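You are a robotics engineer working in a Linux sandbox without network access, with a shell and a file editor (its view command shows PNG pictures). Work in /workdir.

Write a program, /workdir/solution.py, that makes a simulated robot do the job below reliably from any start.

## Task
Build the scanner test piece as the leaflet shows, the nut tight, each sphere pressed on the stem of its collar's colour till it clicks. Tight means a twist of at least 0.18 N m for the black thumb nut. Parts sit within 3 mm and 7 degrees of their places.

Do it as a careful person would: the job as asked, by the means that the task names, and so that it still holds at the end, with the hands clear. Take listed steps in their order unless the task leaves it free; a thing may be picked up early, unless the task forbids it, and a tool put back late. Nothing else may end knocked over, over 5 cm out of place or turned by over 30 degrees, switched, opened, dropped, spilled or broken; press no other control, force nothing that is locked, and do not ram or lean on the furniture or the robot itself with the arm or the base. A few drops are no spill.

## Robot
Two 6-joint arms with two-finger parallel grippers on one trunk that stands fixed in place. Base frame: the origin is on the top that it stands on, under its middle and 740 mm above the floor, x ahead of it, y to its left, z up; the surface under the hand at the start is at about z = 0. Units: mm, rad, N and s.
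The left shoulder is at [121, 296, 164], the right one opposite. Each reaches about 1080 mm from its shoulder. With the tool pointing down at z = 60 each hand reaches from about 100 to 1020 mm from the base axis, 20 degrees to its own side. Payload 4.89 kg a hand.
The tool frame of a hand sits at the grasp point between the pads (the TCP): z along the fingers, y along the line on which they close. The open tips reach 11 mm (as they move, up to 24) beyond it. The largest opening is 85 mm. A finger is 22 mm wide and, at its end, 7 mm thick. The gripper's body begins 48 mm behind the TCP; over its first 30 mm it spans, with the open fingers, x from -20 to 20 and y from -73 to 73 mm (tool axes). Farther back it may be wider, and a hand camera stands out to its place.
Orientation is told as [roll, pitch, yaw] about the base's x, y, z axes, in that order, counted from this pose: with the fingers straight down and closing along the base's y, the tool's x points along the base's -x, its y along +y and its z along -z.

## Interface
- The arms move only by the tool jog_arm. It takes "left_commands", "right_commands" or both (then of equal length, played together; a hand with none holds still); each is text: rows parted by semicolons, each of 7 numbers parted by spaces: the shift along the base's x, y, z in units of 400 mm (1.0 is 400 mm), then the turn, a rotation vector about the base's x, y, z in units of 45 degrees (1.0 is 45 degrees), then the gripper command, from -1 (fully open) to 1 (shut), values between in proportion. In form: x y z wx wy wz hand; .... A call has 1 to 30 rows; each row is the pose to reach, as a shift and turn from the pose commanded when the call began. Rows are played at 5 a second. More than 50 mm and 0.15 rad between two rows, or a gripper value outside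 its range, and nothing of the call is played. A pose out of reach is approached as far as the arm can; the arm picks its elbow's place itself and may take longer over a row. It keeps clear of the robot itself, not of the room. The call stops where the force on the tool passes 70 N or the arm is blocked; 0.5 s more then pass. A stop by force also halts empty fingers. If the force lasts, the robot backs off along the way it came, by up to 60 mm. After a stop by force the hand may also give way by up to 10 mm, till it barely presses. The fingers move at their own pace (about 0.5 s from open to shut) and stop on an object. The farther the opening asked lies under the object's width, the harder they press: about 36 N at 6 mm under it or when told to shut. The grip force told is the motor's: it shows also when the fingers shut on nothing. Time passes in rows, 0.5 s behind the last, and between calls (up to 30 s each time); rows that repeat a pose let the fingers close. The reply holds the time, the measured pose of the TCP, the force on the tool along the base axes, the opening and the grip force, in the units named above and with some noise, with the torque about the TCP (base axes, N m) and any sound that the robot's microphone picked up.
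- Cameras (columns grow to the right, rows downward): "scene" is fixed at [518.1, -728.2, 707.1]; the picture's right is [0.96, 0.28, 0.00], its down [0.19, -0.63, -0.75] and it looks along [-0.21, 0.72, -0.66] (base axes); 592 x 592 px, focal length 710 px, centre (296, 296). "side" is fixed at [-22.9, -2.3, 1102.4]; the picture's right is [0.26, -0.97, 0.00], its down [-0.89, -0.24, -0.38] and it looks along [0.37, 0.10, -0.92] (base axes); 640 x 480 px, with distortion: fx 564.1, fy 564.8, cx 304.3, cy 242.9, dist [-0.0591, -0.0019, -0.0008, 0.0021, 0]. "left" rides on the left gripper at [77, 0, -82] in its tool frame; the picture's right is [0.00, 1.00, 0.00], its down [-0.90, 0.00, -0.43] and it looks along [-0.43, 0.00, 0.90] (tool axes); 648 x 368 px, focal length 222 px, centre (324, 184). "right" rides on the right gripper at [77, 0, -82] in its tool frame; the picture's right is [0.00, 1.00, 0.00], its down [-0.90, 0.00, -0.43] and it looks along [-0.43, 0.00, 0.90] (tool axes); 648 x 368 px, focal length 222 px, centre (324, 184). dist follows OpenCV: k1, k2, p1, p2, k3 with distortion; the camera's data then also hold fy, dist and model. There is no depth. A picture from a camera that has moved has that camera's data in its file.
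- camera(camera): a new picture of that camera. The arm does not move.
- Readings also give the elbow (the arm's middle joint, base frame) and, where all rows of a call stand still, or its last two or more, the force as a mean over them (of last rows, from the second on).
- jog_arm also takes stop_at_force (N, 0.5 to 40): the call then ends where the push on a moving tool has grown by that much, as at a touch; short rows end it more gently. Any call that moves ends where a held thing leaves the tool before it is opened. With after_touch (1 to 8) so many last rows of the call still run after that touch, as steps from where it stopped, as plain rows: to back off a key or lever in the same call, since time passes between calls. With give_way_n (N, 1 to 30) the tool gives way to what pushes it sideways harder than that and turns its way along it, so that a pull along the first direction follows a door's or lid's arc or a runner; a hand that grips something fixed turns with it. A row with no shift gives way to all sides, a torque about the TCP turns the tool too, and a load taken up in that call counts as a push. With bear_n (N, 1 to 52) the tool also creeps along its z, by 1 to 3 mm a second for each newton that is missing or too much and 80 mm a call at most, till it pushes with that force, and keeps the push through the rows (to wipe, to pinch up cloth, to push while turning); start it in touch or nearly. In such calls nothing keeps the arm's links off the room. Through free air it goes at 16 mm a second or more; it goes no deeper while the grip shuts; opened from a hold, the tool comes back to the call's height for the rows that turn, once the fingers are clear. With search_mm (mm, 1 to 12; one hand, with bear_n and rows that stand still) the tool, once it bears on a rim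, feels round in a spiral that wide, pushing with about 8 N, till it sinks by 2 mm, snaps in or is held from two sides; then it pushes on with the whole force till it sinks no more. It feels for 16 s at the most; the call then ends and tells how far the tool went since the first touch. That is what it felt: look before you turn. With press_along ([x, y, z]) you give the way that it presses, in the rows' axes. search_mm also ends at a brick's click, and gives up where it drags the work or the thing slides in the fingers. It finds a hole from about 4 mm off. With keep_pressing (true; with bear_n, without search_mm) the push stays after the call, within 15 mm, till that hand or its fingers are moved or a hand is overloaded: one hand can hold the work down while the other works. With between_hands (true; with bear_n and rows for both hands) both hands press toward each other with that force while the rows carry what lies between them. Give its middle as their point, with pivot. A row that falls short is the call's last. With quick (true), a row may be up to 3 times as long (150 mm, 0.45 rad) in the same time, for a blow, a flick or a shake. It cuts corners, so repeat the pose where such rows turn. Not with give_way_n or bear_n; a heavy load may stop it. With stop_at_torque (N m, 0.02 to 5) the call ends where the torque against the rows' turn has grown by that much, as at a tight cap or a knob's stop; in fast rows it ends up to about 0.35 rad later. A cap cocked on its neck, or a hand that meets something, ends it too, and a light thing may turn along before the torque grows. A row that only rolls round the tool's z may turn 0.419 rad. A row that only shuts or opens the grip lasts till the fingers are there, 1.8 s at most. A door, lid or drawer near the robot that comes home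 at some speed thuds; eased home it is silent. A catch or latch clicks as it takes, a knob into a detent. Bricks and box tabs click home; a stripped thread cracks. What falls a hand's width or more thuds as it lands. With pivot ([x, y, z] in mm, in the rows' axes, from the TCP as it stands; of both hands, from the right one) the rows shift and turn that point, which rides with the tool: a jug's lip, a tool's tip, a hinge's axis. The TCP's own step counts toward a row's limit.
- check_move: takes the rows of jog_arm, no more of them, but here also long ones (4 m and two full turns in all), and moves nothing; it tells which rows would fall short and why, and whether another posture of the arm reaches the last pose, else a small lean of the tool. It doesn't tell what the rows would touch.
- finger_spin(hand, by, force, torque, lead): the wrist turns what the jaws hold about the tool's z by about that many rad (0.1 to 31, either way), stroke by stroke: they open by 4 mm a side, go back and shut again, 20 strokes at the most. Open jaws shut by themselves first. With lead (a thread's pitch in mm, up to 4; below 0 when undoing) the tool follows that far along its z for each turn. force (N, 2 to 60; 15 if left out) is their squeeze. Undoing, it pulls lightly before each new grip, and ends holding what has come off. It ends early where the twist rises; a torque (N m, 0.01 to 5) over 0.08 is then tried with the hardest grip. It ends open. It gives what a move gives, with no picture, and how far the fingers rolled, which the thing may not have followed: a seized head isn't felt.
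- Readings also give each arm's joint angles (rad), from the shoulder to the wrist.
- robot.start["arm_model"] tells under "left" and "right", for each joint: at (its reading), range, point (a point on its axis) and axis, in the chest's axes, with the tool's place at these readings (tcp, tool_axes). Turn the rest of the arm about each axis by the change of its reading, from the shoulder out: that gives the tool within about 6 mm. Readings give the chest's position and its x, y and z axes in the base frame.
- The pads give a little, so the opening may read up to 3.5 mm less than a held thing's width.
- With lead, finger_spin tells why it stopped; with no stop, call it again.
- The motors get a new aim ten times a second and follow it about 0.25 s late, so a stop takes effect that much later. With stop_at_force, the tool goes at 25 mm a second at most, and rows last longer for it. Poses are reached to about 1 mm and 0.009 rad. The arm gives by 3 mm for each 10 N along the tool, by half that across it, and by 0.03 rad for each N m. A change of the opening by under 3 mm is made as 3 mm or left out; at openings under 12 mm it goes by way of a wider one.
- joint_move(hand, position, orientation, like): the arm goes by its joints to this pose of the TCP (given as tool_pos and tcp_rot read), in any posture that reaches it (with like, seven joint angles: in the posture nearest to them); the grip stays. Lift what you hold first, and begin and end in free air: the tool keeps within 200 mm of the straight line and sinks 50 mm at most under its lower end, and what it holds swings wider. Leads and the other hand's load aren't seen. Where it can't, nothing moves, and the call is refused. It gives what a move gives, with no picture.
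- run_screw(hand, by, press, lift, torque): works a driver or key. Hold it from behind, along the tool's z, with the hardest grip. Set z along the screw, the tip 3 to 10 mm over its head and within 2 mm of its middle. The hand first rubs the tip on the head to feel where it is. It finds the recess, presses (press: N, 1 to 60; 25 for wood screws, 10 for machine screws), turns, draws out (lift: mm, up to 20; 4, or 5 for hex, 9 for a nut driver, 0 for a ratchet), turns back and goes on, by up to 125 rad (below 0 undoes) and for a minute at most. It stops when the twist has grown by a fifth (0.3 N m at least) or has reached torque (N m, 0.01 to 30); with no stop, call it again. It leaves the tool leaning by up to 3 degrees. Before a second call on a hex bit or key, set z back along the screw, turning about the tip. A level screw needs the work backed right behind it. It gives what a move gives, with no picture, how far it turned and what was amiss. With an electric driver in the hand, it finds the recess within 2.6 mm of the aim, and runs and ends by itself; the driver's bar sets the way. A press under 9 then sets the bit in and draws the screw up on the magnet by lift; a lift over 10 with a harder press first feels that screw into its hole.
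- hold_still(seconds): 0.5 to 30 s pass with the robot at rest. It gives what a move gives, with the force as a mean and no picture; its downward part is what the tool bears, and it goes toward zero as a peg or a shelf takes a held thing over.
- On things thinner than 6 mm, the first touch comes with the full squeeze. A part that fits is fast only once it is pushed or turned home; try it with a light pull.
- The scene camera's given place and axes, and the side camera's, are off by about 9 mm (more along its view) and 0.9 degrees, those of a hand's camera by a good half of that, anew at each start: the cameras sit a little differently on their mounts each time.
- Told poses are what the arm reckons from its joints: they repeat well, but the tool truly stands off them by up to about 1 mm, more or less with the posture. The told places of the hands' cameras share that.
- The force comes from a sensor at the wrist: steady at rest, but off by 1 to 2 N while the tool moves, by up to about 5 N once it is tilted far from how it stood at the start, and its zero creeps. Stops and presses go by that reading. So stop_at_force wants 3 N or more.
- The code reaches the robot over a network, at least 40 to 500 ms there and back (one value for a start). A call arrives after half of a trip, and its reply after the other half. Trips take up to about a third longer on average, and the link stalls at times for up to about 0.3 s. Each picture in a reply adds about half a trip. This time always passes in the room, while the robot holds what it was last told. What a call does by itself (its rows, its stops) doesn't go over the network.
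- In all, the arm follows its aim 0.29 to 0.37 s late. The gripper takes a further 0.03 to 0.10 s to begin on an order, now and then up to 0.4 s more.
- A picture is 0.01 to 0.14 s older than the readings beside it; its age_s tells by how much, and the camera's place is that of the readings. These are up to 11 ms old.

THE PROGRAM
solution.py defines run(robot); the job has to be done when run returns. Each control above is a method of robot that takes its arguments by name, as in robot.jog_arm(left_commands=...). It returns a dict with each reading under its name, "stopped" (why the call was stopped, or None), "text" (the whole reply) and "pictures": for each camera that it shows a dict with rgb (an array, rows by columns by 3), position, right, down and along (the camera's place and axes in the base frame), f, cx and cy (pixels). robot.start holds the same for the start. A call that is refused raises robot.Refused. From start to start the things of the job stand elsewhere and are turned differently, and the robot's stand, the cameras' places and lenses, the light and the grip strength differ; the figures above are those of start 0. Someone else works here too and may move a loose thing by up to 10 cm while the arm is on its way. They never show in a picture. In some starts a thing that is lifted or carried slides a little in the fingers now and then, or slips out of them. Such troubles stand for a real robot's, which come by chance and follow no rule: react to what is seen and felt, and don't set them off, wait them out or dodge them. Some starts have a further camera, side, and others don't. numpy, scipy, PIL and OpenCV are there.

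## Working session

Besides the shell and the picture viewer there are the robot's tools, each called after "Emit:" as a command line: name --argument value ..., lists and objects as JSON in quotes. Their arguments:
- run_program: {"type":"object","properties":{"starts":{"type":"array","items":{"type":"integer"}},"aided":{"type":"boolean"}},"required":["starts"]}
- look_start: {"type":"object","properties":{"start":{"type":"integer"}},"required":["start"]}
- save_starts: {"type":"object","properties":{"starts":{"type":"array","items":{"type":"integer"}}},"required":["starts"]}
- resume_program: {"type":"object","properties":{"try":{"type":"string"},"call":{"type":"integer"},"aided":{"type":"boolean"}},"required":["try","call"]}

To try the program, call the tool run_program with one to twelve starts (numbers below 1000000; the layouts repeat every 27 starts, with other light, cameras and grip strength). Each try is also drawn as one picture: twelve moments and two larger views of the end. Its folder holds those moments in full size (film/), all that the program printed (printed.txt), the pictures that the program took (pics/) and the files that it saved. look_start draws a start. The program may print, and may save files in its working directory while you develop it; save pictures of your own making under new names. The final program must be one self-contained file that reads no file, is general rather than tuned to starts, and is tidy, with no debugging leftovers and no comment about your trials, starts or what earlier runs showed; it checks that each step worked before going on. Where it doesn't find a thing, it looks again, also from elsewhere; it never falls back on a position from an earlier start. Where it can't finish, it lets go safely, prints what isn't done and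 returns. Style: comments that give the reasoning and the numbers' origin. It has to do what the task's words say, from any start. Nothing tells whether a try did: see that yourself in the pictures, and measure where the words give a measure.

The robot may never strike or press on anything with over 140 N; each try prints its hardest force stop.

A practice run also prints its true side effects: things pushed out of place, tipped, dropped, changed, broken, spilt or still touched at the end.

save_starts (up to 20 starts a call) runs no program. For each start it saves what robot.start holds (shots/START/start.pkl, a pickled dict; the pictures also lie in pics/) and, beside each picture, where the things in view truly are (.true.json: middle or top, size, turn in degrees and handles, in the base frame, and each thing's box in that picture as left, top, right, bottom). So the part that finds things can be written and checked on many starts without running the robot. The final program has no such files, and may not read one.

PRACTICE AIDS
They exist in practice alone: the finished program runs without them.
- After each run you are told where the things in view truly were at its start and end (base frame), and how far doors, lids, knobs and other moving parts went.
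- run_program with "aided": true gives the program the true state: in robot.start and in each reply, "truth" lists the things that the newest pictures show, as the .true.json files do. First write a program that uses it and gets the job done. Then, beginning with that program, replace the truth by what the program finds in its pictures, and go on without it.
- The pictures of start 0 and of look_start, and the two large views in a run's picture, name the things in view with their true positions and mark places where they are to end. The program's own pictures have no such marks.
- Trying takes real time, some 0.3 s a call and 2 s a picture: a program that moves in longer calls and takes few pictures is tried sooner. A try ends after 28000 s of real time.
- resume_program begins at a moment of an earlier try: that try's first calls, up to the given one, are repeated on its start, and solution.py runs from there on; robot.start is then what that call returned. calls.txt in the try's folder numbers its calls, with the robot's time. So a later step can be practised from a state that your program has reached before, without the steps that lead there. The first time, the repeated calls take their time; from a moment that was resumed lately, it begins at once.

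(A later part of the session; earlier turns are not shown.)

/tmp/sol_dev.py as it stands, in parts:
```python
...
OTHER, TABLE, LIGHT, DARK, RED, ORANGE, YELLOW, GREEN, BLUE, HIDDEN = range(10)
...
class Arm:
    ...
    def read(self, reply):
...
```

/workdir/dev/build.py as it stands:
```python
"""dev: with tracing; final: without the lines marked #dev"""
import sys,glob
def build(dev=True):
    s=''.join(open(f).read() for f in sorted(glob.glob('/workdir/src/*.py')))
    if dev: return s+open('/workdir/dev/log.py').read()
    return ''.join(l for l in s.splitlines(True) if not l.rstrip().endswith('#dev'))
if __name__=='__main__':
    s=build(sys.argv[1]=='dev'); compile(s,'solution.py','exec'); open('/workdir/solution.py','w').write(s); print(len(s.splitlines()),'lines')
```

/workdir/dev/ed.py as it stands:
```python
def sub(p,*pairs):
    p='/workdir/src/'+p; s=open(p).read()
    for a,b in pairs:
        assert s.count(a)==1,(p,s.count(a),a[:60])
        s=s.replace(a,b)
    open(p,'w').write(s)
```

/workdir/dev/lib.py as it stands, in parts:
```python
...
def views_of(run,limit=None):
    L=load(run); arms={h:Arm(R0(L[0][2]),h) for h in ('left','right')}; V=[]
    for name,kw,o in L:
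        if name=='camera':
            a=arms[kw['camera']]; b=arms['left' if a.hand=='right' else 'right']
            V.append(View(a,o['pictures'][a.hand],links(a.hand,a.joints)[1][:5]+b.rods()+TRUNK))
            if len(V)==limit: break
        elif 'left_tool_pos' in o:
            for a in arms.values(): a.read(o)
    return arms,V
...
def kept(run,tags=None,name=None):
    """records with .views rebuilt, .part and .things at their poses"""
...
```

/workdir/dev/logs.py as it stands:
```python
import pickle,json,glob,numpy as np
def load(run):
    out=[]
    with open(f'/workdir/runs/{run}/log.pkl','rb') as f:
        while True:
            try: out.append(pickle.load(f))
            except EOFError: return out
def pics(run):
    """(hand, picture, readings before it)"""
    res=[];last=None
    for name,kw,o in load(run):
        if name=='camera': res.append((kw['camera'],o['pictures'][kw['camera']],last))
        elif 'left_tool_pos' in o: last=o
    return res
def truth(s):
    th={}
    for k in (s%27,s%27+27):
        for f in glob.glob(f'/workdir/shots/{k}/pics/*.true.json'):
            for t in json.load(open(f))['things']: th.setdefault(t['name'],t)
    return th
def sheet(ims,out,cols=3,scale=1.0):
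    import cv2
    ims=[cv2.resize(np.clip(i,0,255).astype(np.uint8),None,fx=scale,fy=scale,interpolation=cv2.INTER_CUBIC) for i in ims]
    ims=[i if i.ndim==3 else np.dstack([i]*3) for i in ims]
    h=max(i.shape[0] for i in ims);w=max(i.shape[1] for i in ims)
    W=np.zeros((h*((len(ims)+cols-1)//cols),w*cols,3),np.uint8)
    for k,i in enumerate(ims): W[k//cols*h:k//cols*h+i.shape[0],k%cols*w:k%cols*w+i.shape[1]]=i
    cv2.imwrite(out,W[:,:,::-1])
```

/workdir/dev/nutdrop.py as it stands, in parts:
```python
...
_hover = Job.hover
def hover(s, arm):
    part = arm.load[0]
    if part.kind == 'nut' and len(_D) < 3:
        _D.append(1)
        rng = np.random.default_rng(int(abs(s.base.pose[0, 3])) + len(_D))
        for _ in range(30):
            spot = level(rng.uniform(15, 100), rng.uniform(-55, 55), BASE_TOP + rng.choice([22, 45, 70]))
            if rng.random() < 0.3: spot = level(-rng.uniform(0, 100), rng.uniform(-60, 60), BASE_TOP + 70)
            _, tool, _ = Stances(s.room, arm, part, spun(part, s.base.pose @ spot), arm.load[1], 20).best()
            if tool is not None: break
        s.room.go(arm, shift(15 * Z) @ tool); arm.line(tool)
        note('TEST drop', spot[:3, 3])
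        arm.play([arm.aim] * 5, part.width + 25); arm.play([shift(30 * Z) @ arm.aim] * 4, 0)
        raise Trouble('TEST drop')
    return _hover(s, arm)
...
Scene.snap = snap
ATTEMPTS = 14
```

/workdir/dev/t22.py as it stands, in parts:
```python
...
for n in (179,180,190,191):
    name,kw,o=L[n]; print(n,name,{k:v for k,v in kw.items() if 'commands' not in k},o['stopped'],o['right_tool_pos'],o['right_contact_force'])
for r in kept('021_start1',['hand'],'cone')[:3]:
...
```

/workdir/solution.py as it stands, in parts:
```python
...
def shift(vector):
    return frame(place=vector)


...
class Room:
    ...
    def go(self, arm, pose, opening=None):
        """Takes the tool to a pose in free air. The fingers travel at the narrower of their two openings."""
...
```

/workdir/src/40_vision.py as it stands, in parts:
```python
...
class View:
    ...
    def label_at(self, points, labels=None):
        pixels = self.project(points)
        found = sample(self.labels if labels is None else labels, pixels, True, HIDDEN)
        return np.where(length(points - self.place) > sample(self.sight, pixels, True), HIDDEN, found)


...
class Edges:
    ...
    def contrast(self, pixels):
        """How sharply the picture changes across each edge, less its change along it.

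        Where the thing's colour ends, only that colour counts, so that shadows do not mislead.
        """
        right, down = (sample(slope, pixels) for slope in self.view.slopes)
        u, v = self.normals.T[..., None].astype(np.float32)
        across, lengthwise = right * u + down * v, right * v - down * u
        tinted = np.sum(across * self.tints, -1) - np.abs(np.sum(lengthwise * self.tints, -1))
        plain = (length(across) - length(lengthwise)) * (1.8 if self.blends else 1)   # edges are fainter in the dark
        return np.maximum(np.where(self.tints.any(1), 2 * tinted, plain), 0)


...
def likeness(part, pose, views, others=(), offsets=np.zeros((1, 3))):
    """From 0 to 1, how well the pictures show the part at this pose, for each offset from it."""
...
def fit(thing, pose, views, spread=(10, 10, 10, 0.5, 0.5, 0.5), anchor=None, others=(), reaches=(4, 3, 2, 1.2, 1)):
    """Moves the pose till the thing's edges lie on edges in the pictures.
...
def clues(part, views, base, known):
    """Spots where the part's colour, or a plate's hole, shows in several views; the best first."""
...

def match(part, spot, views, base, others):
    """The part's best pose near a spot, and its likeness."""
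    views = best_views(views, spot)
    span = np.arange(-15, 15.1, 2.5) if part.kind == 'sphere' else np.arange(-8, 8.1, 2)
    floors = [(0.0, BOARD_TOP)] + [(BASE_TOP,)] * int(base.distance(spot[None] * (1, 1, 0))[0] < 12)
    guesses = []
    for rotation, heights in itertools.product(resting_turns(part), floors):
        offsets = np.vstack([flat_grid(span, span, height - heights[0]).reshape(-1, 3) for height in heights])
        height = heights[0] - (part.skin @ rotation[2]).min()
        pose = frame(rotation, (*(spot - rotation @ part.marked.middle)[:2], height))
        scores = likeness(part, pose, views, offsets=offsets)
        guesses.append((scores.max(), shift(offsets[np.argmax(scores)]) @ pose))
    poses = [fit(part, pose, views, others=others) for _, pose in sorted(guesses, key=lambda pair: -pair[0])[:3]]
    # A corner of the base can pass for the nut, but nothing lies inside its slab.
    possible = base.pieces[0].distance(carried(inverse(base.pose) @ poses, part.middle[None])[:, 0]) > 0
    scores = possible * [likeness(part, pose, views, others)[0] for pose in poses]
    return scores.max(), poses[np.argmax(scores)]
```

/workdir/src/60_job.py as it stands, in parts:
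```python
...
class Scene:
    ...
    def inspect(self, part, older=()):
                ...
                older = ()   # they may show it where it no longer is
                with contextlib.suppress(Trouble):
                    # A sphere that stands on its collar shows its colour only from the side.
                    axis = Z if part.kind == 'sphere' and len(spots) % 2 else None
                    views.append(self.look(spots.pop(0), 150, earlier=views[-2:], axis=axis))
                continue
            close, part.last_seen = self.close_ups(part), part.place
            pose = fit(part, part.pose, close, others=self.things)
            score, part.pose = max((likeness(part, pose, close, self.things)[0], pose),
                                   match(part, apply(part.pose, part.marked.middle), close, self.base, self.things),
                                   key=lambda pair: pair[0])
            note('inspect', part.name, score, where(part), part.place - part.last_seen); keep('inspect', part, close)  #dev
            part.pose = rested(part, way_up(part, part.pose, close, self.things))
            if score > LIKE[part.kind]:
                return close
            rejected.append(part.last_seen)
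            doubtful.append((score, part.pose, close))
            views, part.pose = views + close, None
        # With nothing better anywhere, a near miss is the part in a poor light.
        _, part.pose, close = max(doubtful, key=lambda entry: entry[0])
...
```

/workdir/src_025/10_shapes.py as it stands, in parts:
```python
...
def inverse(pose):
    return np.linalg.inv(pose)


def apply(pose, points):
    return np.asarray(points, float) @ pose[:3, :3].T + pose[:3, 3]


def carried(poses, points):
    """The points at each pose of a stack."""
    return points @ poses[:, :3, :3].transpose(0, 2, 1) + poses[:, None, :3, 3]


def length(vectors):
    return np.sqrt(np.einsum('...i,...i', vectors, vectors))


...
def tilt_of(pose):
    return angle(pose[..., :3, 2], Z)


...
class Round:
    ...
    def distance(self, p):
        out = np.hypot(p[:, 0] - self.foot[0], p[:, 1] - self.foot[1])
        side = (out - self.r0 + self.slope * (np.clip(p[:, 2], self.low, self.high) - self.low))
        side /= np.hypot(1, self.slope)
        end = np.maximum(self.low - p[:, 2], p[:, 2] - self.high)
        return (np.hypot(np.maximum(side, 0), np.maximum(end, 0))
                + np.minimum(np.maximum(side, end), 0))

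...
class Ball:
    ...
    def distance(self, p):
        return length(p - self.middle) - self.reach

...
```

```bash
cd /workdir; for s in 123 111 114 126; do echo == $s; sed -n '/TEST drop/,$p' runs/029_start$s/trace.txt | grep -E "TEST drop \[|TRUE|recognise|inspect|way up|hold.*nut.*pitch|TROUBLE|aside|shoved|pregrasp|in hand" | cut -c1-150 | head -$([ $s = 126 ] && echo 90 || echo 24); done
```

```text
== 123
112 215s TEST drop [-65.95  -8.75  93.  ]
114 218s TROUBLE TEST drop
116 222s TRUE nut [347.0, 29.0, 32.0] 180
116 222s recognise thumb nut [0.37 0.5 ] [383.2 -41.7  36.9] tilt 79.2
120 228s inspect thumb nut 0.28 [389.5 -40.7  36. ] tilt 85.8 [ 6.21  0.96 -0.88]
120 228s way up 1.42
120 228s recognise thumb nut [0.28 0.36 0.26 0.09 0.19 0.26 0.19 0.19] [356.6  31.1  31.1] tilt 33.4
125 246s inspect thumb nut 0.51 [346.5  28.5  31.4] tilt 177.8 [-10.06  -2.61   0.25]
125 246s way up 0.76
126 252s hold thumb nut left False 10.78 pitch 135 across -13.8 depth -2.3 open 42 lean 43
128 255s pregrasp thumb nut 0.43 [ 0.3   0.24 -0.26] 1.07
133 267s hold thumb nut right True 10.35 pitch -75 across 0.0 depth 5.0 open 42 lean 21
136 279s aside thumb nut [ 339.6 -300.1   22.4] tilt 89.9 [-0.48  0.04 -2.71]
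== 111
127 275s TEST drop [36.68 14.97 93.  ]
129 278s TROUBLE TEST drop
133 288s TRUE nut [279.0, 65.0, 32.0] 180
133 288s recognise thumb nut [0.36 0.27 0.19 0.25 0.29 0.13 0.18 0.32] [277.1  71.   34.3] tilt 25.1
137 296s inspect thumb nut 0.44 [278.8  65.1  31.5] tilt 178.8 [ 1.69 -5.92 -2.84]
137 296s way up 0.82
138 302s hold thumb nut left False 10.71 pitch 135 across -13.8 depth -2.3 open 42 lean 46
140 306s pregrasp thumb nut 0.5 [ 0.26 -0.32  0.08] 0.84
145 318s hold thumb nut right True 8.37 pitch -75 across 0.0 depth 8.0 open 42 lean 15
148 330s aside thumb nut [ 320.6 -200.5   23.6] tilt 90.1 [ 0.58 -0.45 -1.41]
== 114
108 207s TEST drop [42.85 -3.86 93.  ]
110 211s TROUBLE TEST drop
113 217s TRUE nut [306.0, 105.0, 32.0] 180
113 217s recognise thumb nut [0.33 0.34 0.22 0.32 0.23 0.28 0.2  0.2 ] [359.1 169.7  36.2] tilt 85.5
117 223s inspect thumb nut 0.34 [354.9 160.7  39.6] tilt 93.0 [-4.21 -9.05  3.36]
117 223s way up 1.17
117 223s recognise thumb nut [0.28 0.36 0.2  0.24 0.4  0.21 0.19 0.31] [309.7 -37.9   8.1] tilt 27.5
122 242s inspect thumb nut 0.08 [315.2 -36.8  20.3] tilt 47.3 [ 5.46  1.15 12.26]
122 242s way up 1.15
122 242s recognise thumb nut [0.25 0.32 0.2  0.24 0.25 0.17 0.19 0.11] [306.  111.1  34. ] tilt 41.6
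127 260s inspect thumb nut 0.55 [306.5 104.4  31.6] tilt 173.2 [ 0.45 -6.68 -2.48]
127 260s way up 0.67
128 264s hold thumb nut left False 10.44 pitch 135 across -13.8 depth -2.3 open 42 lean 39
130 267s pregrasp thumb nut 0.43 [ 0.59 -0.15 -1.61] 1.55
135 278s hold thumb nut right True 6.63 pitch 45 across 0.0 depth 8.0 open 42 lean 45
137 287s aside thumb nut [420.3 -99.9  24.9] tilt 89.9 [ 0.25  0.12 -0.41]
== 126
107 202s TEST drop [ 27.01 -47.92  93.  ]
109 205s TROUBLE TEST drop
113 215s TRUE nut [252.0, 55.0, 32.0] 0
113 215s recognise thumb nut [0.33 0.43 0.33 0.26 0.23 0.22 0.31 0.26] [312.4  74.5  36.1] tilt 45.2
117 223s inspect thumb nut 0.31 [311.9  75.3  38.7] tilt 50.5 [-0.46  0.8   2.57]
117 223s way up 1.09
117 223s recognise thumb nut [0.22 0.36 0.19 0.34 0.2  0.   0.3  0.21] [252.7  60.6  30. ] tilt 26.0
121 236s inspect thumb nut 0.6 [251.7  55.8  30.9] tilt 2.0 [-1.04 -4.78  0.94]
121 236s way up 0.75
121 236s hold thumb nut left True 1.64 pitch -0 across 0.0 depth 10.0 open 42 lean 2
123 239s pregrasp thumb nut 0.54 [ 0.2  -0.28 -0.78] 0.75
129 249s TEST drop [-42.42 -14.84  93.  ]
131 252s TROUBLE TEST drop
134 261s TRUE nut [242.0, 169.0, 12.0] 36
134 261s recognise thumb nut [0.53] [241.6 170.6  14.3] tilt 38.2
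138 266s inspect thumb nut 0.6 [241.5 169.9  11.8] tilt 37.2 [-0.07 -0.71 -2.52]
138 266s way up 0.76
138 266s hold thumb nut left True 2.31 pitch -0 across 0.0 depth 10.0 open 42 lean 37
141 272s pregrasp thumb nut 0.5 [-0.22  0.11 -0.23] 0.92
147 282s TEST drop [ 21.34 -24.71  93.  ]
149 285s TROUBLE TEST drop
151 286s TRUE nut [266.0, 36.0, 32.0] 0
151 286s recognise thumb nut [0.33 0.36 0.26 0.31 0.03 0.28 0.19 0.02] [405.7  31.7  36.1] tilt 51.2
155 294s inspect thumb nut 0.22 [397.6  28.4  37.4] tilt 43.5 [-8.07 -3.3   1.31]
155 294s way up 1.01
155 294s recognise thumb nut [0.3  0.23 0.22 0.2  0.2  0.17 0.14 0.17] [280.1  38.4  30.7] tilt 26.2
159 304s inspect thumb nut 0.3 [270.8  40.8  35.8] tilt 44.9 [-9.24  2.46  5.11]
159 304s way up 0.97
159 304s recognise thumb nut [0.26 0.2  0.24 0.2  0.2  0.17 0.03 0.04] [286.7  35.   35.7] tilt 94.3
163 316s inspect thumb nut 0.29 [276.1  30.3  35. ] tilt 44.7 [-10.56  -4.65  -0.7 ]
163 316s way up 0.9
163 316s recognise thumb nut [0.17 0.23 0.22 0.2  0.17 0.04 0.04] [388.  263.1  12.8] tilt 89.5
167 330s inspect thumb nut 0.16 [385.6 271.5  19.3] tilt 50.0 [-2.38  8.36  6.54]
167 330s way up 0.84
167 330s recognise thumb nut [0.17 0.22 0.09 0.2  0.17 0.05 0.16] [412.9  20.7  34.7] tilt 98.8
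171 346s inspect thumb nut 0.23 [408.5  15.7  37.9] tilt 41.4 [-4.39 -4.97  3.18]
171 346s way up 0.48
171 346s recognise thumb nut [0.2  0.17 0.05 0.15 0.05 0.16] False
173 359s recognise thumb nut [0.2  0.15 0.05 0.12 0.11 0.16] False
175 371s recognise thumb nut [0.2  0.15 0.05 0.12 0.11 0.16] False
177 383s recognise thumb nut [0.2  0.15 0.12 0.17 0.11 0.05] False
179 396s recognise thumb nut [0.2  0.15 0.12 0.17 0.11 0.02] False
182 412s recognise thumb nut [0.23 0.15 0.12 0.02 0.09 0.14] [356.6  40.3  40.4] tilt 95.0
187 431s inspect thumb nut 0.34 [351.8  41.7  38. ] tilt 83.9 [-4.74  1.4  -2.4 ]
187 431s way up 1.01
187 431s recognise thumb nut [0.22 0.16 0.16 0.12 0.17 0.14] [355.1  46.5  35.9] tilt 91.8
191 447s inspect thumb nut 0.33 [354.6  51.3  34.3] tilt 49.9 [-0.52  4.78 -1.62]
191 447s way up 1.04
191 447s recognise thumb nut [0.11 0.13 0.12 0.18 0.14] False
194 466s recognise thumb nut [0.11 0.13 0.12 0.18 0.14] False
197 481s recognise thumb nut [0.11 0.14 0.13 0.14 0.18] False
200 498s recognise thumb nut [0.14 0.1  0.11 0.14 0.18] False
203 513s recognise thumb nut [0.14 0.1  0.11 0.18 0.06] False
205 527s recognise thumb nut [0.14 0.1  0.11 0.18 0.07] False
207 540s recognise thumb nut [0.16 0.03 0.1  0.11 0.07] False
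210 554s recognise thumb nut [0.16 0.03 0.1  0.11 0.07] False
212 567s recognise thumb nut [0.16 0.03 0.07 0.18 0.1 ] False
214 580s recognise thumb nut [0.16 0.03 0.07 0.18 0.1 ] False
217 596s recognise thumb nut [0.16 0.03 0.17 0.18 0.07] False
219 611s recognise thumb nut [0.16 0.03 0.17 0.18 0.07] False
221 624s recognise thumb nut [0.16 0.05 0.17 0.18 0.07] False
224 641s recognise thumb nut [0.16 0.05 0.17 0.18 0.07] False
226 655s recognise thumb nut [0.16 0.05 0.17 0.18 0.07] False
235 687s TROUBLE no hand can get at the thumb nut
240 694s inspect thumb nut 0.33 [345.9  42.4  38.8] tilt 88.4 [-0.82  1.72  0.87]
240 694s way up 0.85
240 694s recognise thumb nut [0.27 0.35 0.25 0.27 0.24 0.15 0.16 0.17] [353.2  50.8  38.9] tilt 95.3
244 704s inspect thumb nut 0.33 [351.2  46.5  37.4] tilt 92.2 [-1.99 -4.31 -1.5 ]
244 704s way up 0.86
244 704s recognise thumb nut [0.3  0.23 0.23 0.23 0.17 0.16 0.18] [281.9  38.3  31.2] tilt 34.5
248 716s inspect thumb nut 0.25 [282.8  31.8  29.9] tilt 4.9 [ 0.97 -6.49 -1.34]
248 716s way up 0.94
248 716s recognise thumb nut [0.26 0.22 0.28 0.21 0.17 0.16 0.28] [284.2 249.3  21.3] tilt 93.0
253 734s inspect thumb nut 0.22 [277.  257.5  12.4] tilt 85.6 [-7.15  8.22 -8.97]
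253 734s way up 0.64
253 734s recognise thumb nut [0.26 0.22 0.25 0.21 0.17 0.16 0.23] [279.1  54.1  36.6] tilt 50.3
257 748s inspect thumb nut 0.28 [278.1  41.2  38. ] tilt 51.0 [ -0.99 -12.85   1.45]
257 748s way up 1.37
257 748s recognise thumb nut [0.2  0.14 0.25 0.12 0.19 0.17] [373.  129.8  39. ] tilt 93.6
261 764s inspect thumb nut 0.24 [373.8 129.7  38.5] tilt 90.9 [ 0.84 -0.15 -0.52]
261 764s way up 0.76
261 764s recognise thumb nut [0.2  0.14 0.25 0.12 0.17 0.21] [374.3 129.9  36.9] tilt 92.8
265 778s inspect thumb nut 0.27 [380.6 124.5  30.4] tilt 8.3 [ 6.37 -5.42 -6.55]
265 778s way up 0.99
265 778s recognise thumb nut [0.2  0.14 0.12 0.17 0.25] [331.3  68.9  37. ] tilt 85.5
269 793s inspect thumb nut 0.37 [330.4  60.9  34.7] tilt 92.0 [-0.87 -7.94 -2.31]
269 793s way up 0.54
276 814s TROUBLE no hand can get at the thumb nut
281 822s inspect thumb nut 0.32 [332.1  61.3  33.5] tilt 101.3 [ 1.61  0.36 -1.18]
281 822s way up 0.74
```

```bash
cd /workdir/dev; python3 - <<'E'
from ed import sub
sub('40_vision.py',
("span = np.arange(-15, 15.1, 2.5) if part.kind == 'sphere' else np.arange(-8, 8.1, 2)",
 "span = np.arange(-15, 15.1, 2.5) if part.kind in ('sphere', 'nut') else np.arange(-8, 8.1, 2)"),
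('''    poses = [fit(part, pose, views, others=others) for _, pose in sorted(guesses, key=lambda pair: -pair[0])[:3]]
    # A corner of the base can pass for the nut, but nothing lies inside its slab.
    possible = base.pieces[0].distance(carried(inverse(base.pose) @ poses, part.middle[None])[:, 0]) > 0
    scores = possible * [likeness(part, pose, views, others)[0] for pose in poses]
    return scores.max(), poses[np.argmax(scores)]
''','''    poses = [fit(part, pose, views, others=others) for _, pose in sorted(guesses, key=lambda pair: -pair[0])[:3]]
    scores = [possible(part, pose, base, others) * likeness(part, pose, views, others)[0] for pose in poses]
    return max(scores), poses[np.argmax(scores)]
'''),
('''def match(part, spot, views, base, others):''',
'''def possible(part, pose, base, others):
    """A corner of the base, or a shadow on it, can pass for the nut; but that is not sunk into anything."""
    built = [base, *(thing for thing in others if thing is not part and getattr(thing, 'seated', False))]
    return part.kind != 'nut' or all(thing.distance(apply(pose, part.skin)).min() > -3 for thing in built)


def match(part, spot, views, base, others):'''))
sub('60_job.py',
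('''            score, part.pose = max((likeness(part, pose, close, self.things)[0], pose),
                                   match(part, apply(part.pose, part.marked.middle), close, self.base, self.things),
                                   key=lambda pair: pair[0])
''','''            score = possible(part, pose, self.base, self.things) * likeness(part, pose, close, self.things)[0]
            anew = match(part, apply(part.pose, part.marked.middle), close, self.base, self.things)
            score, part.pose = max((score, pose), anew, key=lambda pair: pair[0])
'''))
E
sed -n '/^class Thing/,$p' ../src/10_shapes.py | head -50; sed -n '/^class Round/,/^class Ball/p' ../src/10_shapes.py | grep -A8 "def skin"
cat > t36.py <<'E'
from lib import *
import re
for run in sys.argv[1:]:
    truth=[(int(m[1]),np.array(eval(m[2])),int(m[3])) for m in re.finditer(r'^(\d+) \S+ TRUE nut (\[.*\]) (\d+)',open(f'/workdir/runs/{run}/trace.txt').read(),re.M)]
    R=[r for r in kept(run,['inspect'],'thumb nut') if truth and r.n>=truth[0][0]]
    for r in R[:14]:
        _,t,tilt=[x for x in truth if x[0]<=r.n][-1]; nut=r.part
        for th in r.things:
            if 'plate' in th.name: th.seated=True
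        vis=sum(v.label_at(t)!=HIDDEN for v in r.views)
        sc,p=match(nut,nut.place,r.views,r.base,r.things)
        s=f'{run} {r.n} true {t} {tilt} vis {vis} | here {length(nut.place-t):.0f}: {sc:.2f}/{length(apply(p,nut.middle)-t):.0f}/{np.degrees(tilt_of(p)):.0f} | clues'
        nut.pose=None; things=[x for x in r.things if x.pose is not None]; known=[x for x in things if x.name not in('base','board')]
        for c in clues(nut,r.views,r.base,known)[:5]:
            sc,p=match(nut,c,r.views,r.base,things); s+=f' {length(c-t):.0f}:{sc:.2f}/{length(apply(p,nut.middle)-t):.0f}/{np.degrees(tilt_of(p)):.0f}'
        print(s,flush=True)
E
(timeout 560 python3 t36.py 029_start126 > /tmp/o1 & timeout 560 python3 t36.py 029_start123 029_start111 029_start114 > /tmp/o2; wait); cut -c5- /tmp/o1 /tmp/o2
```

```text
class Thing:
    """Pieces at a pose; the pose is None while the thing's place is not known."""
    colour = None

    def __init__(self, name, pieces, pose=None):
        self.name, self.pieces, self.pose = name, pieces, pose
        self.skin = np.vstack([piece.skin() for piece in pieces])
        self.middle = (self.skin.min(0) + self.skin.max(0)) / 2
        self.reach = length(self.skin - self.middle).max() + 1

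    @property
    def place(self):
        return apply(self.pose, self.middle)

    def local_distance(self, points, horizon=40.0):
        """Signed distance of points in the thing's own frame, up to the horizon."""
        result = np.full(len(points), horizon)
        for piece in self.pieces:
            near = np.flatnonzero(length(points - piece.middle) < piece.reach + horizon)
            if len(near):
                result[near] = np.minimum(result[near], piece.distance(points[near]))
        return result

    def distance(self, points, horizon=40.0):
        result = np.full(len(points), horizon)
        near = np.flatnonzero(length(points - self.place) < self.reach + horizon)
        if len(near):
            result[near] = self.local_distance(apply(inverse(self.pose), points[near]), horizon)
        return result
    def skin(self):
        ring = around(12)
        return np.vstack([self.foot + r * ring + z * Z for r, z in
                          along((self.r0, self.low), (self.r1, self.high), 9)])

    def edges(self, eye):
        eye = eye - self.foot
        points, ways, outline = [], [], []
        for r, z, sign in ((self.r0, self.low, -1), (self.r1, self.high, 1)):
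start126 117 true [252.  55.  32.] 0 vis 2 | here 64: 0.26/62/41 | clues 111:0.22/112/91 19:0.54/1/1 164:0.19/155/86 148:0.00/131/19 76:0.26/62/41
start126 121 true [252.  55.  32.] 0 vis 2 | here 1: 0.60/1/2 | clues 111:0.21/109/87 19:0.60/1/2 157:0.18/171/2 83:0.25/71/87 191:0.20/190/39
start126 138 true [242. 169.  12.] 36 vis 2 | here 1: 0.60/1/37 | clues 5:0.60/1/37 202:0.38/189/41 154:0.24/165/85 119:0.00/129/18 137:0.00/129/19
start126 155 true [266.  36.  32.] 0 vis 1 | here 132: 0.31/149/38 | clues 20:0.32/8/23 102:0.00/88/92 259:0.22/260/176 157:0.00/149/21 227:0.22/222/41
start126 159 true [266.  36.  32.] 0 vis 2 | here 8: 0.48/2/3 | clues 17:0.48/2/3 97:0.21/112/41 149:0.00/152/47 144:0.16/146/92 173:0.03/157/40
start126 163 true [266.  36.  32.] 0 vis 2 | here 12: 0.49/1/3 | clues 19:0.49/1/3 97:0.22/101/41 147:0.00/151/45 145:0.16/146/94 178:0.16/160/38
start126 167 true [266.  36.  32.] 0 vis 0 | here 264: 0.16/264/38 | clues 264:0.16/264/50 297:0.00/287/0 156:0.00/138/41 221:0.20/231/89 209:0.15/212/41
start126 171 true [266.  36.  32.] 0 vis 1 | here 144: 0.00/148/20 | clues 17:0.52/1/1 152:0.22/146/91 107:0.21/93/80 218:0.16/209/44 240:0.17/227/42
start126 187 true [266.  36.  32.] 0 vis 2 | here 86: 0.00/83/74 | clues 19:0.60/0/1 116:0.25/104/43 141:0.23/137/19 144:0.24/137/14 152:0.00/149/54
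start126 191 true [266.  36.  32.] 0 vis 2 | here 90: 0.00/74/18 | clues 19:0.50/1/2 99:0.00/87/90 154:0.00/152/44 214:0.10/206/42 195:0.10/201/43
start126 240 true [266.  36.  32.] 0 vis 2 | here 80: 0.00/85/94 | clues 19:0.49/1/3 98:0.00/87/93 152:0.00/151/39 149:0.00/135/26 144:0.00/134/42
start126 244 true [266.  36.  32.] 0 vis 2 | here 86: 0.00/87/91 | clues 100:0.00/86/93 19:0.55/1/0 152:0.00/151/51 142:0.00/137/54 149:0.00/139/20
start126 248 true [266.  36.  32.] 0 vis 2 | here 17: 0.60/1/1 | clues 19:0.60/1/1 130:0.25/126/94 99:0.00/91/41 74:0.00/69/88 94:0.30/99/41
start126 253 true [266.  36.  32.] 0 vis 0 | here 223: 0.21/231/89 | clues 263:0.14/266/16 144:0.00/136/22 300:0.20/301/175 221:0.22/229/92 343:0.14/351/42
start123 120 true [347.  29.  32.] 180 vis 1 | here 82: 0.25/80/85 | clues 23:0.44/7/37 79:0.24/74/87 86:0.00/72/40 162:0.16/160/46 282:0.08/267/27
start123 125 true [347.  29.  32.] 180 vis 2 | here 1: 0.51/1/178 | clues 15:0.51/1/178 22:0.51/0/177 78:0.25/73/46 166:0.32/174/24 171:0.29/173/38
start111 137 true [279.  65.  32.] 180 vis 2 | here 1: 0.45/1/179 | clues 15:0.45/1/178 20:0.45/1/178 115:0.00/104/45 102:0.24/79/25 131:0.22/118/35
start114 117 true [306. 105.  32.] 180 vis 2 | here 74: 0.00/74/92 | clues 96:0.30/92/93 11:0.55/1/178 161:0.00/148/24 142:0.00/125/12 162:0.26/160/28
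start114 122 true [306. 105.  32.] 180 vis 2 | here 143: 0.00/132/83 | clues 19:0.43/1/176 80:0.00/83/87 46:0.27/35/22 156:0.06/157/18 157:0.07/143/50
start114 127 true [306. 105.  32.] 180 vis 2 | here 1: 0.56/1/173 | clues 89:0.00/83/86 13:0.55/1/172 86:0.39/88/44 147:0.15/135/46 166:0.15/161/27
```

```bash
cd /workdir/dev; python3 - <<'E'
from ed import sub
sub('40_vision.py',('(1.8 if self.blends','(1.6 if self.blends'))
s=open('nutdrop.py').read()
s=s.replace("if part.kind == 'nut' and len(_D) < 3:","if part.kind == 'nut' and len(_D) < 3 and abs(arm.load[1][2, 2] + 1) < 0.4:")
s=s.replace("        s.room.go(arm, shift(15","        if tool is None: return _hover(s, arm)\n        s.room.go(arm, shift(15").replace('ATTEMPTS = 14','ATTEMPTS = 20')
s=s.replace("+ len(_D))","+ 7 * len(_D))")
open('nutdrop.py','w').write(s)
E
cd ..; python3 dev/build.py dev; cat dev/nutdrop.py >> solution.py
```

```text
2056 lines
```

Emit:
run_program --starts '[123,119,128,126]' --aided true

```text
start 123: the program ran to its end; ended at 521 s after 200 calls; force stops 0; side effects: none; picture: runs/030_start123/film.png
truly, at the start (base frame, mm): test piece base middle [349.0, -80.0, 35.0], turned -94.0 degrees; red stem middle [462.0, 110.0, 35.0], turned -177.0 degrees; yellow stem middle [451.0, 290.0, 44.0], turned -97.0 degrees; green stem middle [430.0, 130.0, 53.0], turned -97.0 degrees; blue stem middle [444.0, 237.0, 62.0], turned -97.0 degrees; large step plate middle [468.0, -421.0, 13.0], turned -66.0 degrees; medium step plate middle [424.0, -278.0, 13.0], turned 51.0 degrees; small step plate middle [236.0, -327.0, 13.0], turned 49.0 degrees; gauge cone middle [361.0, -497.0, 27.0], turned -138.0 degrees; red collar sphere middle [396.0, 174.0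, 20.0], turned 166.0 degrees; yellow collar sphere middle [428.0, 314.0, 22.0], turned 127.0 degrees; green collar sphere middle [366.0, 241.0, 25.0], turned 82.0 degrees; blue collar sphere middle [302.0, 206.0, 32.0], turned -63.0 degrees; black thumb nut middle [308.0, -263.0, 17.0], turned 53.0 degrees; test piece leaflet middle [626.0, -120.0, 133.0], turned -90.0 degrees; sphere parts board middle [356.0, 221.0, 12.0], turned -97.0 degrees
truly, at the end (base frame, mm): test piece base middle [268.0, -79.0, 35.0], turned -94.0 degrees; red stem middle [462.0, 110.0, 35.0], turned -177.0 degrees; yellow stem middle [451.0, 290.0, 44.0], turned -97.0 degrees; green stem middle [430.0, 130.0, 53.0], turned -97.0 degrees; blue stem middle [444.0, 237.0, 62.0], turned -97.0 degrees; large step plate middle [271.0, -44.0, 28.0], turned -4.0 degrees; medium step plate middle [271.0, -44.0, 38.0], turned 87.0 degrees; small step plate middle [271.0, -45.0, 48.0], turned -4.0 degrees; gauge cone middle [361.0, -497.0, 27.0], turned -138.0 degrees; red collar sphere middle [396.0, 174.0, 20.0], turned 166.0 degrees; yellow collar sphere middle [428.0, 314.0, 22.0], turned 127.0 degrees; green collar sphere middle [366.0, 241.0, 25.0], turned 82.0 degrees; blue collar sphere middle [302.0, 206.0, 32.0], turned -63.0 degrees; black thumb nut middle [271.0, -44.0, 61.0], turned 53.0 degrees; gauge parts board middle [364.0, -370.0, 4.0], turned -90.0 degrees; sphere parts board middle [356.0, 221.0, 12.0], turned -97.0 degrees
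Once more: TEST drop.
The thumb nut slipped out of the fingers.
Once more: TEST drop.
The thumb nut slipped out of the fingers.
Once more: TEST drop.
The thumb nut slipped out of the fingers.
Stopped: TEST over. Not done: cone, red stem, yellow stem, green stem, blue stem, red sphere, yellow sphere, green sphere, blue sphere.

start 119: the program ran to its end; ended at 554 s after 206 calls; force stops 0; side effects: none; picture: runs/030_start119/film.png
truly, at the start (base frame, mm): test piece base middle [220.0, -42.0, 35.0], turned 7.0 degrees; red stem middle [328.0, 156.0, 35.0], turned 49.0 degrees; yellow stem middle [389.0, 318.0, 44.0], turned -86.0 degrees; green stem middle [399.0, 156.0, 53.0], turned -86.0 degrees; blue stem middle [392.0, 264.0, 62.0], turned -86.0 degrees; large step plate middle [412.0, -366.0, 13.0], turned 147.0 degrees; medium step plate middle [280.0, -405.0, 13.0], turned 72.0 degrees; small step plate middle [429.0, -259.0, 10.0], turned 29.0 degrees; gauge cone middle [217.0, -426.0, 30.0], turned 6.0 degrees; red collar sphere middle [264.0, 324.0, 20.0], turned 117.0 degrees; yellow collar sphere middle [332.0, 326.0, 22.0], turned -135.0 degrees; green collar sphere middle [189.0, 328.0, 24.0], turned 152.0 degrees; blue collar sphere middle [272.0, 94.0, 20.0], turned -169.0 degrees; black thumb nut middle [304.0, -242.0, 17.0], turned 167.0 degrees; test piece leaflet middle [570.0, -25.0, 133.0], turned -90.0 degrees; gauge parts board middle [296.0, -306.0, 4.0], turned -80.0 degrees
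truly, at the end (base frame, mm): test piece base middle [220.0, -42.0, 35.0], turned 7.0 degrees; red stem middle [328.0, 156.0, 35.0], turned 49.0 degrees; yellow stem middle [389.0, 318.0, 44.0], turned -86.0 degrees; green stem middle [399.0, 156.0, 53.0], turned -86.0 degrees; blue stem middle [392.0, 264.0, 62.0], turned -86.0 degrees; large step plate middle [185.0, -47.0, 28.0], turned -173.0 degrees; medium step plate middle [185.0, -47.0, 38.0], turned -83.0 degrees; small step plate middle [185.0, -47.0, 48.0], turned 97.0 degrees; gauge cone middle [217.0, -426.0, 30.0], turned 6.0 degrees; red collar sphere middle [264.0, 324.0, 20.0], turned 117.0 degrees; yellow collar sphere middle [332.0, 326.0, 22.0], turned -135.0 degrees; green collar sphere middle [189.0, 328.0, 24.0], turned 152.0 degrees; blue collar sphere middle [272.0, 94.0, 20.0], turned -169.0 degrees; black thumb nut middle [185.0, -47.0, 61.0], turned 33.0 degrees; gauge parts board middle [296.0, -306.0, 4.0], turned -80.0 degrees; sphere parts board middle [309.0, 232.0, 12.0], turned -86.0 degrees
Once more: TEST drop.
The thumb nut slipped out of the fingers.
Once more: TEST drop.
The thumb nut slipped out of the fingers.
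Once more: the thumb nut could not be made out in the fingers.
Once more: TEST drop.
The thumb nut slipped out of the fingers.
Stopped: TEST over. Not done: cone, red stem, yellow stem, green stem, blue stem, red sphere, yellow sphere, green sphere, blue sphere.

start 128: the program ran to its end; ended at 746 s after 295 calls; force stops 0; side effects: none; picture: runs/030_start128/film.png
truly, at the start (base frame, mm): test piece base middle [284.0, -94.0, 35.0], turned 149.0 degrees; red stem middle [304.0, 81.0, 35.0], turned -134.0 degrees; yellow stem middle [396.0, 269.0, 44.0], turned -87.0 degrees; green stem middle [404.0, 108.0, 53.0], turned -87.0 degrees; blue stem middle [399.0, 215.0, 62.0], turned -87.0 degrees; large step plate middle [225.0, -313.0, 13.0], turned 161.0 degrees; medium step plate middle [317.0, -309.0, 13.0], turned -18.0 degrees; small step plate middle [384.0, -275.0, 13.0], turned 176.0 degrees; gauge cone middle [368.0, -460.0, 30.0], turned -135.0 degrees; red collar sphere middle [434.0, 174.0, 20.0], turned -29.0 degrees; yellow collar sphere middle [366.0, 149.0, 22.0], turned 165.0 degrees; green collar sphere middle [225.0, 103.0, 24.0], turned 139.0 degrees; blue collar sphere middle [216.0, 285.0, 32.0], turned -41.0 degrees; black thumb nut middle [452.0, -335.0, 12.0], turned 106.0 degrees; test piece leaflet middle [564.0, -90.0, 133.0], turned -90.0 degrees; sphere parts board middle [315.0, 184.0, 12.0], turned -87.0 degrees
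truly, at the end (base frame, mm): test piece base middle [283.0, -94.0, 35.0], turned 149.0 degrees; red stem middle [304.0, 81.0, 35.0], turned -134.0 degrees; yellow stem middle [396.0, 269.0, 44.0], turned -87.0 degrees; green stem middle [404.0, 108.0, 53.0], turned -87.0 degrees; blue stem middle [399.0, 215.0, 62.0], turned -87.0 degrees; large step plate middle [314.0, -113.0, 28.0], turned 149.0 degrees; medium step plate middle [314.0, -113.0, 38.0], turned 59.0 degrees; small step plate middle [314.0, -113.0, 48.0], turned -121.0 degrees; gauge cone middle [368.0, -460.0, 30.0], turned -135.0 degrees; red collar sphere middle [434.0, 174.0, 20.0], turned -29.0 degrees; yellow collar sphere middle [366.0, 149.0, 22.0], turned 165.0 degrees; green collar sphere middle [225.0, 103.0, 24.0], turned 139.0 degrees; blue collar sphere middle [216.0, 285.0, 32.0], turned -41.0 degrees; black thumb nut middle [313.0, -113.0, 61.0], turned 32.0 degrees; gauge parts board middle [314.0, -370.0, 4.0], turned -90.0 degrees; sphere parts board middle [315.0, 184.0, 12.0], turned -87.0 degrees
Once more: the large step plate cannot be set in as it is held.
Once more: the right arm was held up: stopped in row 6 (right hand): the held thing left the tool; the commanded pose is now the measured one.
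The large step plate slipped out of the fingers.
Once more: TEST drop.
The thumb nut slipped out of the fingers.
Once more: the thumb nut cannot be set in as it is held.
Once more: TEST drop.
The thumb nut slipped out of the fingers.
Once more: the fingers missed the thumb nut.
Once more: TEST drop.
The thumb nut slipped out of the fingers.
Stopped: TEST over. Not done: cone, red stem, yellow stem, green stem, blue stem, red sphere, yellow sphere, green sphere, blue sphere.

start 126: the program ran to its end; ended at 478 s after 186 calls; force stops 0; side effects: none; picture: runs/030_start126/film.png
truly, at the start (base frame, mm): test piece base middle [295.0, 21.0, 35.0], turned -159.0 degrees; red stem middle [415.0, 257.0, 35.0], turned -175.0 degrees; yellow stem middle [383.0, 377.0, 44.0], turned -89.0 degrees; green stem middle [387.0, 215.0, 53.0], turned -89.0 degrees; blue stem middle [385.0, 323.0, 62.0], turned -89.0 degrees; large step plate middle [403.0, -344.0, 13.0], turned -78.0 degrees; medium step plate middle [292.0, -190.0, 13.0], turned -115.0 degrees; small step plate middle [204.0, -382.0, 13.0], turned 18.0 degrees; gauge cone middle [301.0, -351.0, 30.0], turned -40.0 degrees; red collar sphere middle [196.0, 251.0, 21.0], turned 169.0 degrees; yellow collar sphere middle [216.0, 388.0, 22.0], turned 71.0 degrees; green collar sphere middle [270.0, 256.0, 24.0], turned 59.0 degrees; blue collar sphere middle [177.0, 314.0, 32.0], turned -147.0 degrees; black thumb nut middle [231.0, -327.0, 17.0], turned 15.0 degrees; test piece leaflet middle [577.0, 20.0, 133.0], turned -92.0 degrees; sphere parts board middle [300.0, 294.0, 12.0], turned -89.0 degrees
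truly, at the end (base frame, mm): test piece base middle [295.0, 21.0, 35.0], turned -159.0 degrees; red stem middle [415.0, 257.0, 35.0], turned -175.0 degrees; yellow stem middle [383.0, 377.0, 44.0], turned -89.0 degrees; green stem middle [387.0, 215.0, 53.0], turned -89.0 degrees; blue stem middle [385.0, 323.0, 62.0], turned -89.0 degrees; large step plate middle [327.0, 34.0, 28.0], turned -69.0 degrees; medium step plate middle [327.0, 34.0, 38.0], turned -69.0 degrees; small step plate middle [327.0, 33.0, 48.0], turned -69.0 degrees; gauge cone middle [301.0, -351.0, 30.0], turned -40.0 degrees; red collar sphere middle [196.0, 251.0, 21.0], turned 169.0 degrees; yellow collar sphere middle [216.0, 388.0, 22.0], turned 71.0 degrees; green collar sphere middle [270.0, 256.0, 24.0], turned 59.0 degrees; blue collar sphere middle [177.0, 314.0, 32.0], turned -147.0 degrees; black thumb nut middle [327.0, 33.0, 61.0], turned -89.0 degrees; sphere parts board middle [300.0, 294.0, 12.0], turned -89.0 degrees; gauge parts board middle [319.0, -269.0, 4.0], turned -92.0 degrees
Once more: TEST drop.
The thumb nut slipped out of the fingers.
Once more: TEST drop.
The thumb nut slipped out of the fingers.
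Once more: TEST drop.
The thumb nut slipped out of the fingers.
Stopped: TEST over. Not done: cone, red stem, yellow stem, green stem, blue stem, red sphere, yellow sphere, green sphere, blue sphere.
```

```bash
cd /workdir; for s in 123 119 128 126; do echo == $s; sed -n '/TEST drop/,$p' runs/030_start$s/trace.txt | grep -E "TRUE|inspect|TROUBLE [^T]|shoved|spin" | cut -c1-130 ; done | cut -c1-130; cd dev; python3 - <<'E'
from lib import *
L=load('030_start123'); last=None
for k,(n,kw,o) in enumerate(L):
    for t in o.get('truth',[]):
        if t['name']=='test piece base' and (last is None or length(np.subtract(t['centre'],last))>3): last=t['centre']; print(k,n,o.get('time_s'),last); kk=k
for k in range(kk-8,kk+1):
    o=L[k][2]; print(k,L[k][0],o.get('time_s'),o.get('left_tool_pos'),o.get('left_contact_force'),o.get('right_tool_pos'),o.get('right_contact_force'))
E
```

```text
== 123
130 245s TRUE nut [308.0, -263.0, 17.0] 0
135 255s inspect thumb nut 0.23 [ 308.  -224.9   36.4] tilt 43.9 [ 6.82 -9.81 -0.98]
139 262s inspect thumb nut 0.45 [ 307.7 -263.3   16.1] tilt 2.6 [-0.11  0.02 -0.1 ]
152 282s TRUE nut [229.0, -145.0, 32.0] 0
156 288s inspect thumb nut 0.49 [ 228.3 -145.8   31.5] tilt 1.0 [-1.21 -0.49 -1.63]
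171 316s TRUE nut [273.0, 10.0, 32.0] 0
175 322s inspect thumb nut 0.53 [272.9  11.2  31.1] tilt 0.8 [ 0.   -0.42 -1.02]
183 335s TRUE nut [271.0, -45.0, 94.0] 0
189 343s TRUE nut [271.0, -45.0, 69.0] 0
193 416s spin None 18.33 [-0.37 -0.03 -3.74] [-0.6  0.3  0.4]
194 478s spin None 15.71 [-0.37  0.17 -6.84] [-0.5  0.1  0.1]
195 513s spin the twist at the wrist rose to the torque asked for 4.05 [-0.47  0.47 -8.04] [-0.4  0.4  0.1]
199 517s TRUE nut [271.0, -44.0, 61.0] 0
== 119
120 238s TRUE nut [293.0, -38.0, 37.0] 90
124 247s inspect thumb nut 0.39 [292.7 -38.5  37. ] tilt 91.0 [-4.69  0.61 -0.31]
138 276s TRUE nut [166.0, -3.0, 37.0] 90
142 284s inspect thumb nut 0.41 [164.8  -3.9  36.7] tilt 89.5 [-12.77  -0.81   2.24]
152 304s TRUE nut [185.0, -46.0, 93.0] 1
152 304s TROUBLE the thumb nut could not be made out in the fingers
161 324s TRUE nut [380.0, -200.0, 22.0] 90
163 328s inspect thumb nut 0.58 [ 380.  -199.7   21.8] tilt 89.3 [-0.61 -0.05 -0.28]
176 353s TRUE nut [256.0, -54.0, 32.0] 0
180 359s inspect thumb nut 0.54 [255.7 -54.3  31.2] tilt 1.5 [ 0.29 -0.73 -0.03]
189 377s TRUE nut [186.0, -46.0, 94.0] 2
195 385s TRUE nut [185.0, -46.0, 69.0] 0
199 454s spin None 18.33 [ 0.35  0.59 -3.54] [-0.5 -0.1  0. ]
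200 513s spin None 15.71 [-0.05 -0.11 -6.74] [-0.6  0.2  0.6]
201 546s spin the twist at the wrist rose to the torque asked for 4.0 [-0.25 -0.11 -7.84] [ 0.5 -0.1  0.6]
205 550s TRUE nut [185.0, -47.0, 61.0] 0
== 128
195 413s TRUE nut [361.0, -140.0, 32.0] 180
199 418s inspect thumb nut 0.54 [ 360.3 -140.    30.4] tilt 176.6 [-1.08  1.07 -1.56]
208 439s TROUBLE the thumb nut cannot be set in as it is held
216 459s TRUE nut [360.0, -321.0, 22.0] 90
218 463s inspect thumb nut 0.65 [ 358.1 -317.5   21.3] tilt 92.6 [-1.82  2.52 -2.78]
230 486s TRUE nut [277.0, -62.0, 32.0] 0
235 499s inspect thumb nut 0.03 [229.6  47.5  10.2] tilt 38.3 [-0.36  1.17 -2.43]
240 511s inspect thumb nut 0.46 [277.6 -61.7  30.5] tilt 2.3 [-0.72  1.11 -2.08]
249 528s TROUBLE the fingers missed the thumb nut
253 533s inspect thumb nut 0.49 [277.5 -61.8  30.9] tilt 2.8 [ 2.12  1.35 -0.63]
265 550s TRUE nut [207.0, -99.0, 32.0] 0
269 556s inspect thumb nut 0.5 [207.7 -99.3  31.3] tilt 0.5 [-0.25  0.23 -1.53]
278 570s TRUE nut [314.0, -112.0, 94.0] 4
284 578s TRUE nut [314.0, -112.0, 69.0] 0
288 646s spin None 18.33 [-0.18 -0.16 -2.94] [ 0.2  1.  -0.1]
289 705s spin None 15.71 [ 0.02 -0.26 -6.64] [0.2 0.8 1.1]
290 739s spin the twist at the wrist rose to the torque asked for 4.0 [-0.68 -0.56 -7.64] [0.6 0.3 0.5]
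294 743s TRUE nut [313.0, -113.0, 61.0] 0
== 126
112 211s TRUE nut [236.0, 33.0, 32.0] 0
116 217s inspect thumb nut 0.5 [234.7  30.9  32. ] tilt 18.7 [-1.01 -4.75 -2.2 ]
129 241s TRUE nut [231.0, -7.0, 32.0] 0
133 248s inspect thumb nut 0.46 [230.7  -7.8  31.3] tilt 1.4 [-0.03 -0.56 -1.07]
146 268s TRUE nut [234.0, -47.0, 32.0] 0
150 275s inspect thumb nut 0.51 [234.6 -48.9  31.5] tilt 6.1 [-2.15 -1.51 -1.28]
159 290s TRUE nut [328.0, 35.0, 95.0] 4
174 308s TRUE nut [327.0, 34.0, 69.0] 0
179 379s spin None 18.5 [-0.07  0.78 -4.04] [ 0.5 -0.2  1.3]
180 448s spin None 18.85 [-0.17 -0.32 -7.84] [ 1.2 -1.   1.1]
181 470s spin the twist at the wrist rose to the torque asked for 0.82 [-0.17 -0.42 -7.84] [ 0.5 -0.6  1.2]
185 474s TRUE nut [327.0, 33.0, 61.0] 0
0 start 0.0 [349.0, -80.0, 35.0]
44 jog_arm 103.6 [269.0, -79.0, 35.0]
36 camera None None None None None
37 jog_arm 58.6 [339.7, 430.2, 299.9] [0.5, -0.7, -0.1] [424.7, -324.7, 173.3] [-2.1, -0.6, 0.3]
38 camera None None None None None
39 jog_arm 62.8 [339.7, 430.1, 300.0] [0.5, -0.1, 0.0] [339.9, -429.9, 300.0] [0.7, -0.5, -0.9]
40 jog_arm 67.3 [348.8, -144.4, 157.6] [0.4, -0.1, 0.7] [340.0, -429.9, 299.9] [1.0, -0.5, -0.8]
41 camera None None None None None
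42 jog_arm 71.4 [284.9, -81.2, 157.7] [0.4, 0.9, -0.7] [340.1, -430.0, 299.9] [0.9, -0.5, -1.0]
43 camera None None None None None
44 jog_arm 103.6 [230.7, 130.2, 122.6] [0.2, 0.2, -0.1] [340.1, -429.8, 299.9] [0.9, -0.7, -0.8]
```

```bash
cd /workdir; grep -n -B12 -A6 -m1 "TEST drop \[" runs/030_start123/trace.txt | cut -c1-170; echo; grep -A14 -m1 "^142 " runs/030_start119/trace.txt | cut -c1-170;  sed -n '/^240 /,/^249 .*TROUBLE/p' runs/030_start128/trace.txt | cut -c1-170
```

```text
54-103 198s shut 32.0 [-0.01 -0.31  0.15] [ 0.2 -0.2 -0.6]
55-106 204s in hand small step plate 0.57 [ 0.5   0.14 -0.08] [-0.05 -0.88  0.  ] [0.57 0.47]
56-106 204s base_in [0 1 7 8] [ 0.18 -0.09  0.01] [ 0.01 -0.04 -0.04] 0.11
57-108 210s lower 5 [ 0.35 -0.01  0.61] [-0.1  0.   0.7]
58-112 214s set small step plate 1 0.61 [0.18 0.04 0.88] 0.68
59-116 220s inspect thumb nut 0.5 [ 308.3 -263.6   16.8] tilt 1.1 [ 0.3  -0.65  0.52]
60-116 220s way up 0.73
61-116 220s hold thumb nut right True 1.65 pitch -0 across 0.0 depth 10.0 open 42 lean 1
62-118 223s pregrasp thumb nut 0.53 [0.08 0.25 0.02] 0.82
63-120 226s shows thumb nut 0.5 [ 0.06  0.3  -0.13]
64-121 228s shut 27.6 [-0.41 -0.17 -0.3 ] [-0.1  0.1  0.9]
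65-122 230s STOPPED stopped in row 5 (right hand): the held thing left the tool; the commanded pose is now the measured one
66:125 234s TEST drop [-88.64  35.8   93.  ]
67-127 238s TROUBLE TEST drop
68-130 245s TRUE nut [308.0, -263.0, 17.0] 0
69-130 245s recognise thumb nut [0.45] [ 301.2 -215.1   37.4] tilt 93.8
70-135 255s inspect thumb nut 0.23 [ 308.  -224.9   36.4] tilt 43.9 [ 6.82 -9.81 -0.98]
71-135 255s way up 0.78
72-135 255s recognise thumb nut [0.54] [ 307.8 -263.4   16.2] tilt 4.3

142 284s inspect thumb nut 0.41 [164.8  -3.9  36.7] tilt 89.5 [-12.77  -0.81   2.24]
142 284s way up 0.84
142 284s hold thumb nut right True 7.78 pitch 60 across 0.0 depth 6.5 open 42 lean 30
145 291s pregrasp thumb nut 0.33 [0.26 0.34 0.16] 0.19
147 293s shows thumb nut 0.38 [0.15 0.17 0.02]
148 296s shut 27.2 [0.23 0.16 0.27] [-0.3  0.5  1. ]
152 304s TRUE nut [185.0, -46.0, 93.0] 1
152 304s in hand thumb nut 0.2 [-0.12  0.06  0.27] [-0.   -1.02  0.  ] [0.19 0.2 ]
152 304s TROUBLE the thumb nut could not be made out in the fingers
154 311s hold thumb nut right True 6.11 pitch 30 across -3.0 depth 6.5 open 42 lean 60
156 318s aside thumb nut [ 380.6 -199.7   22.1] tilt 89.6 [0.57 0.35 0.27]
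161 324s TRUE nut [380.0, -200.0, 22.0] 90
163 328s inspect thumb nut 0.58 [ 380.  -199.7   21.8] tilt 89.3 [-0.61 -0.05 -0.28]
163 328s way up 0.64
163 328s hold thumb nut right True 5.86 pitch 30 across -3.0 depth 6.5 open 42 lean 59
240 511s inspect thumb nut 0.46 [277.6 -61.7  30.5] tilt 2.3 [-0.72  1.11 -2.08]
240 511s way up 1.03
240 511s hold thumb nut right True inf False
241 516s hold thumb nut left True inf False
241 516s hold thumb nut right False 10.96 pitch -135 across 13.8 depth -3.8 open 42 lean 30
244 522s pregrasp thumb nut 0.3 [-0.19  0.17 -0.14] 1.53
246 524s shows thumb nut 0.17 [0.09 0.03 0.19]
246 524s shut 41.9 [-0.31 -0.34 -0.39] [-0.7  0.1  0.4]
249 528s TROUBLE the fingers missed the thumb nut
```

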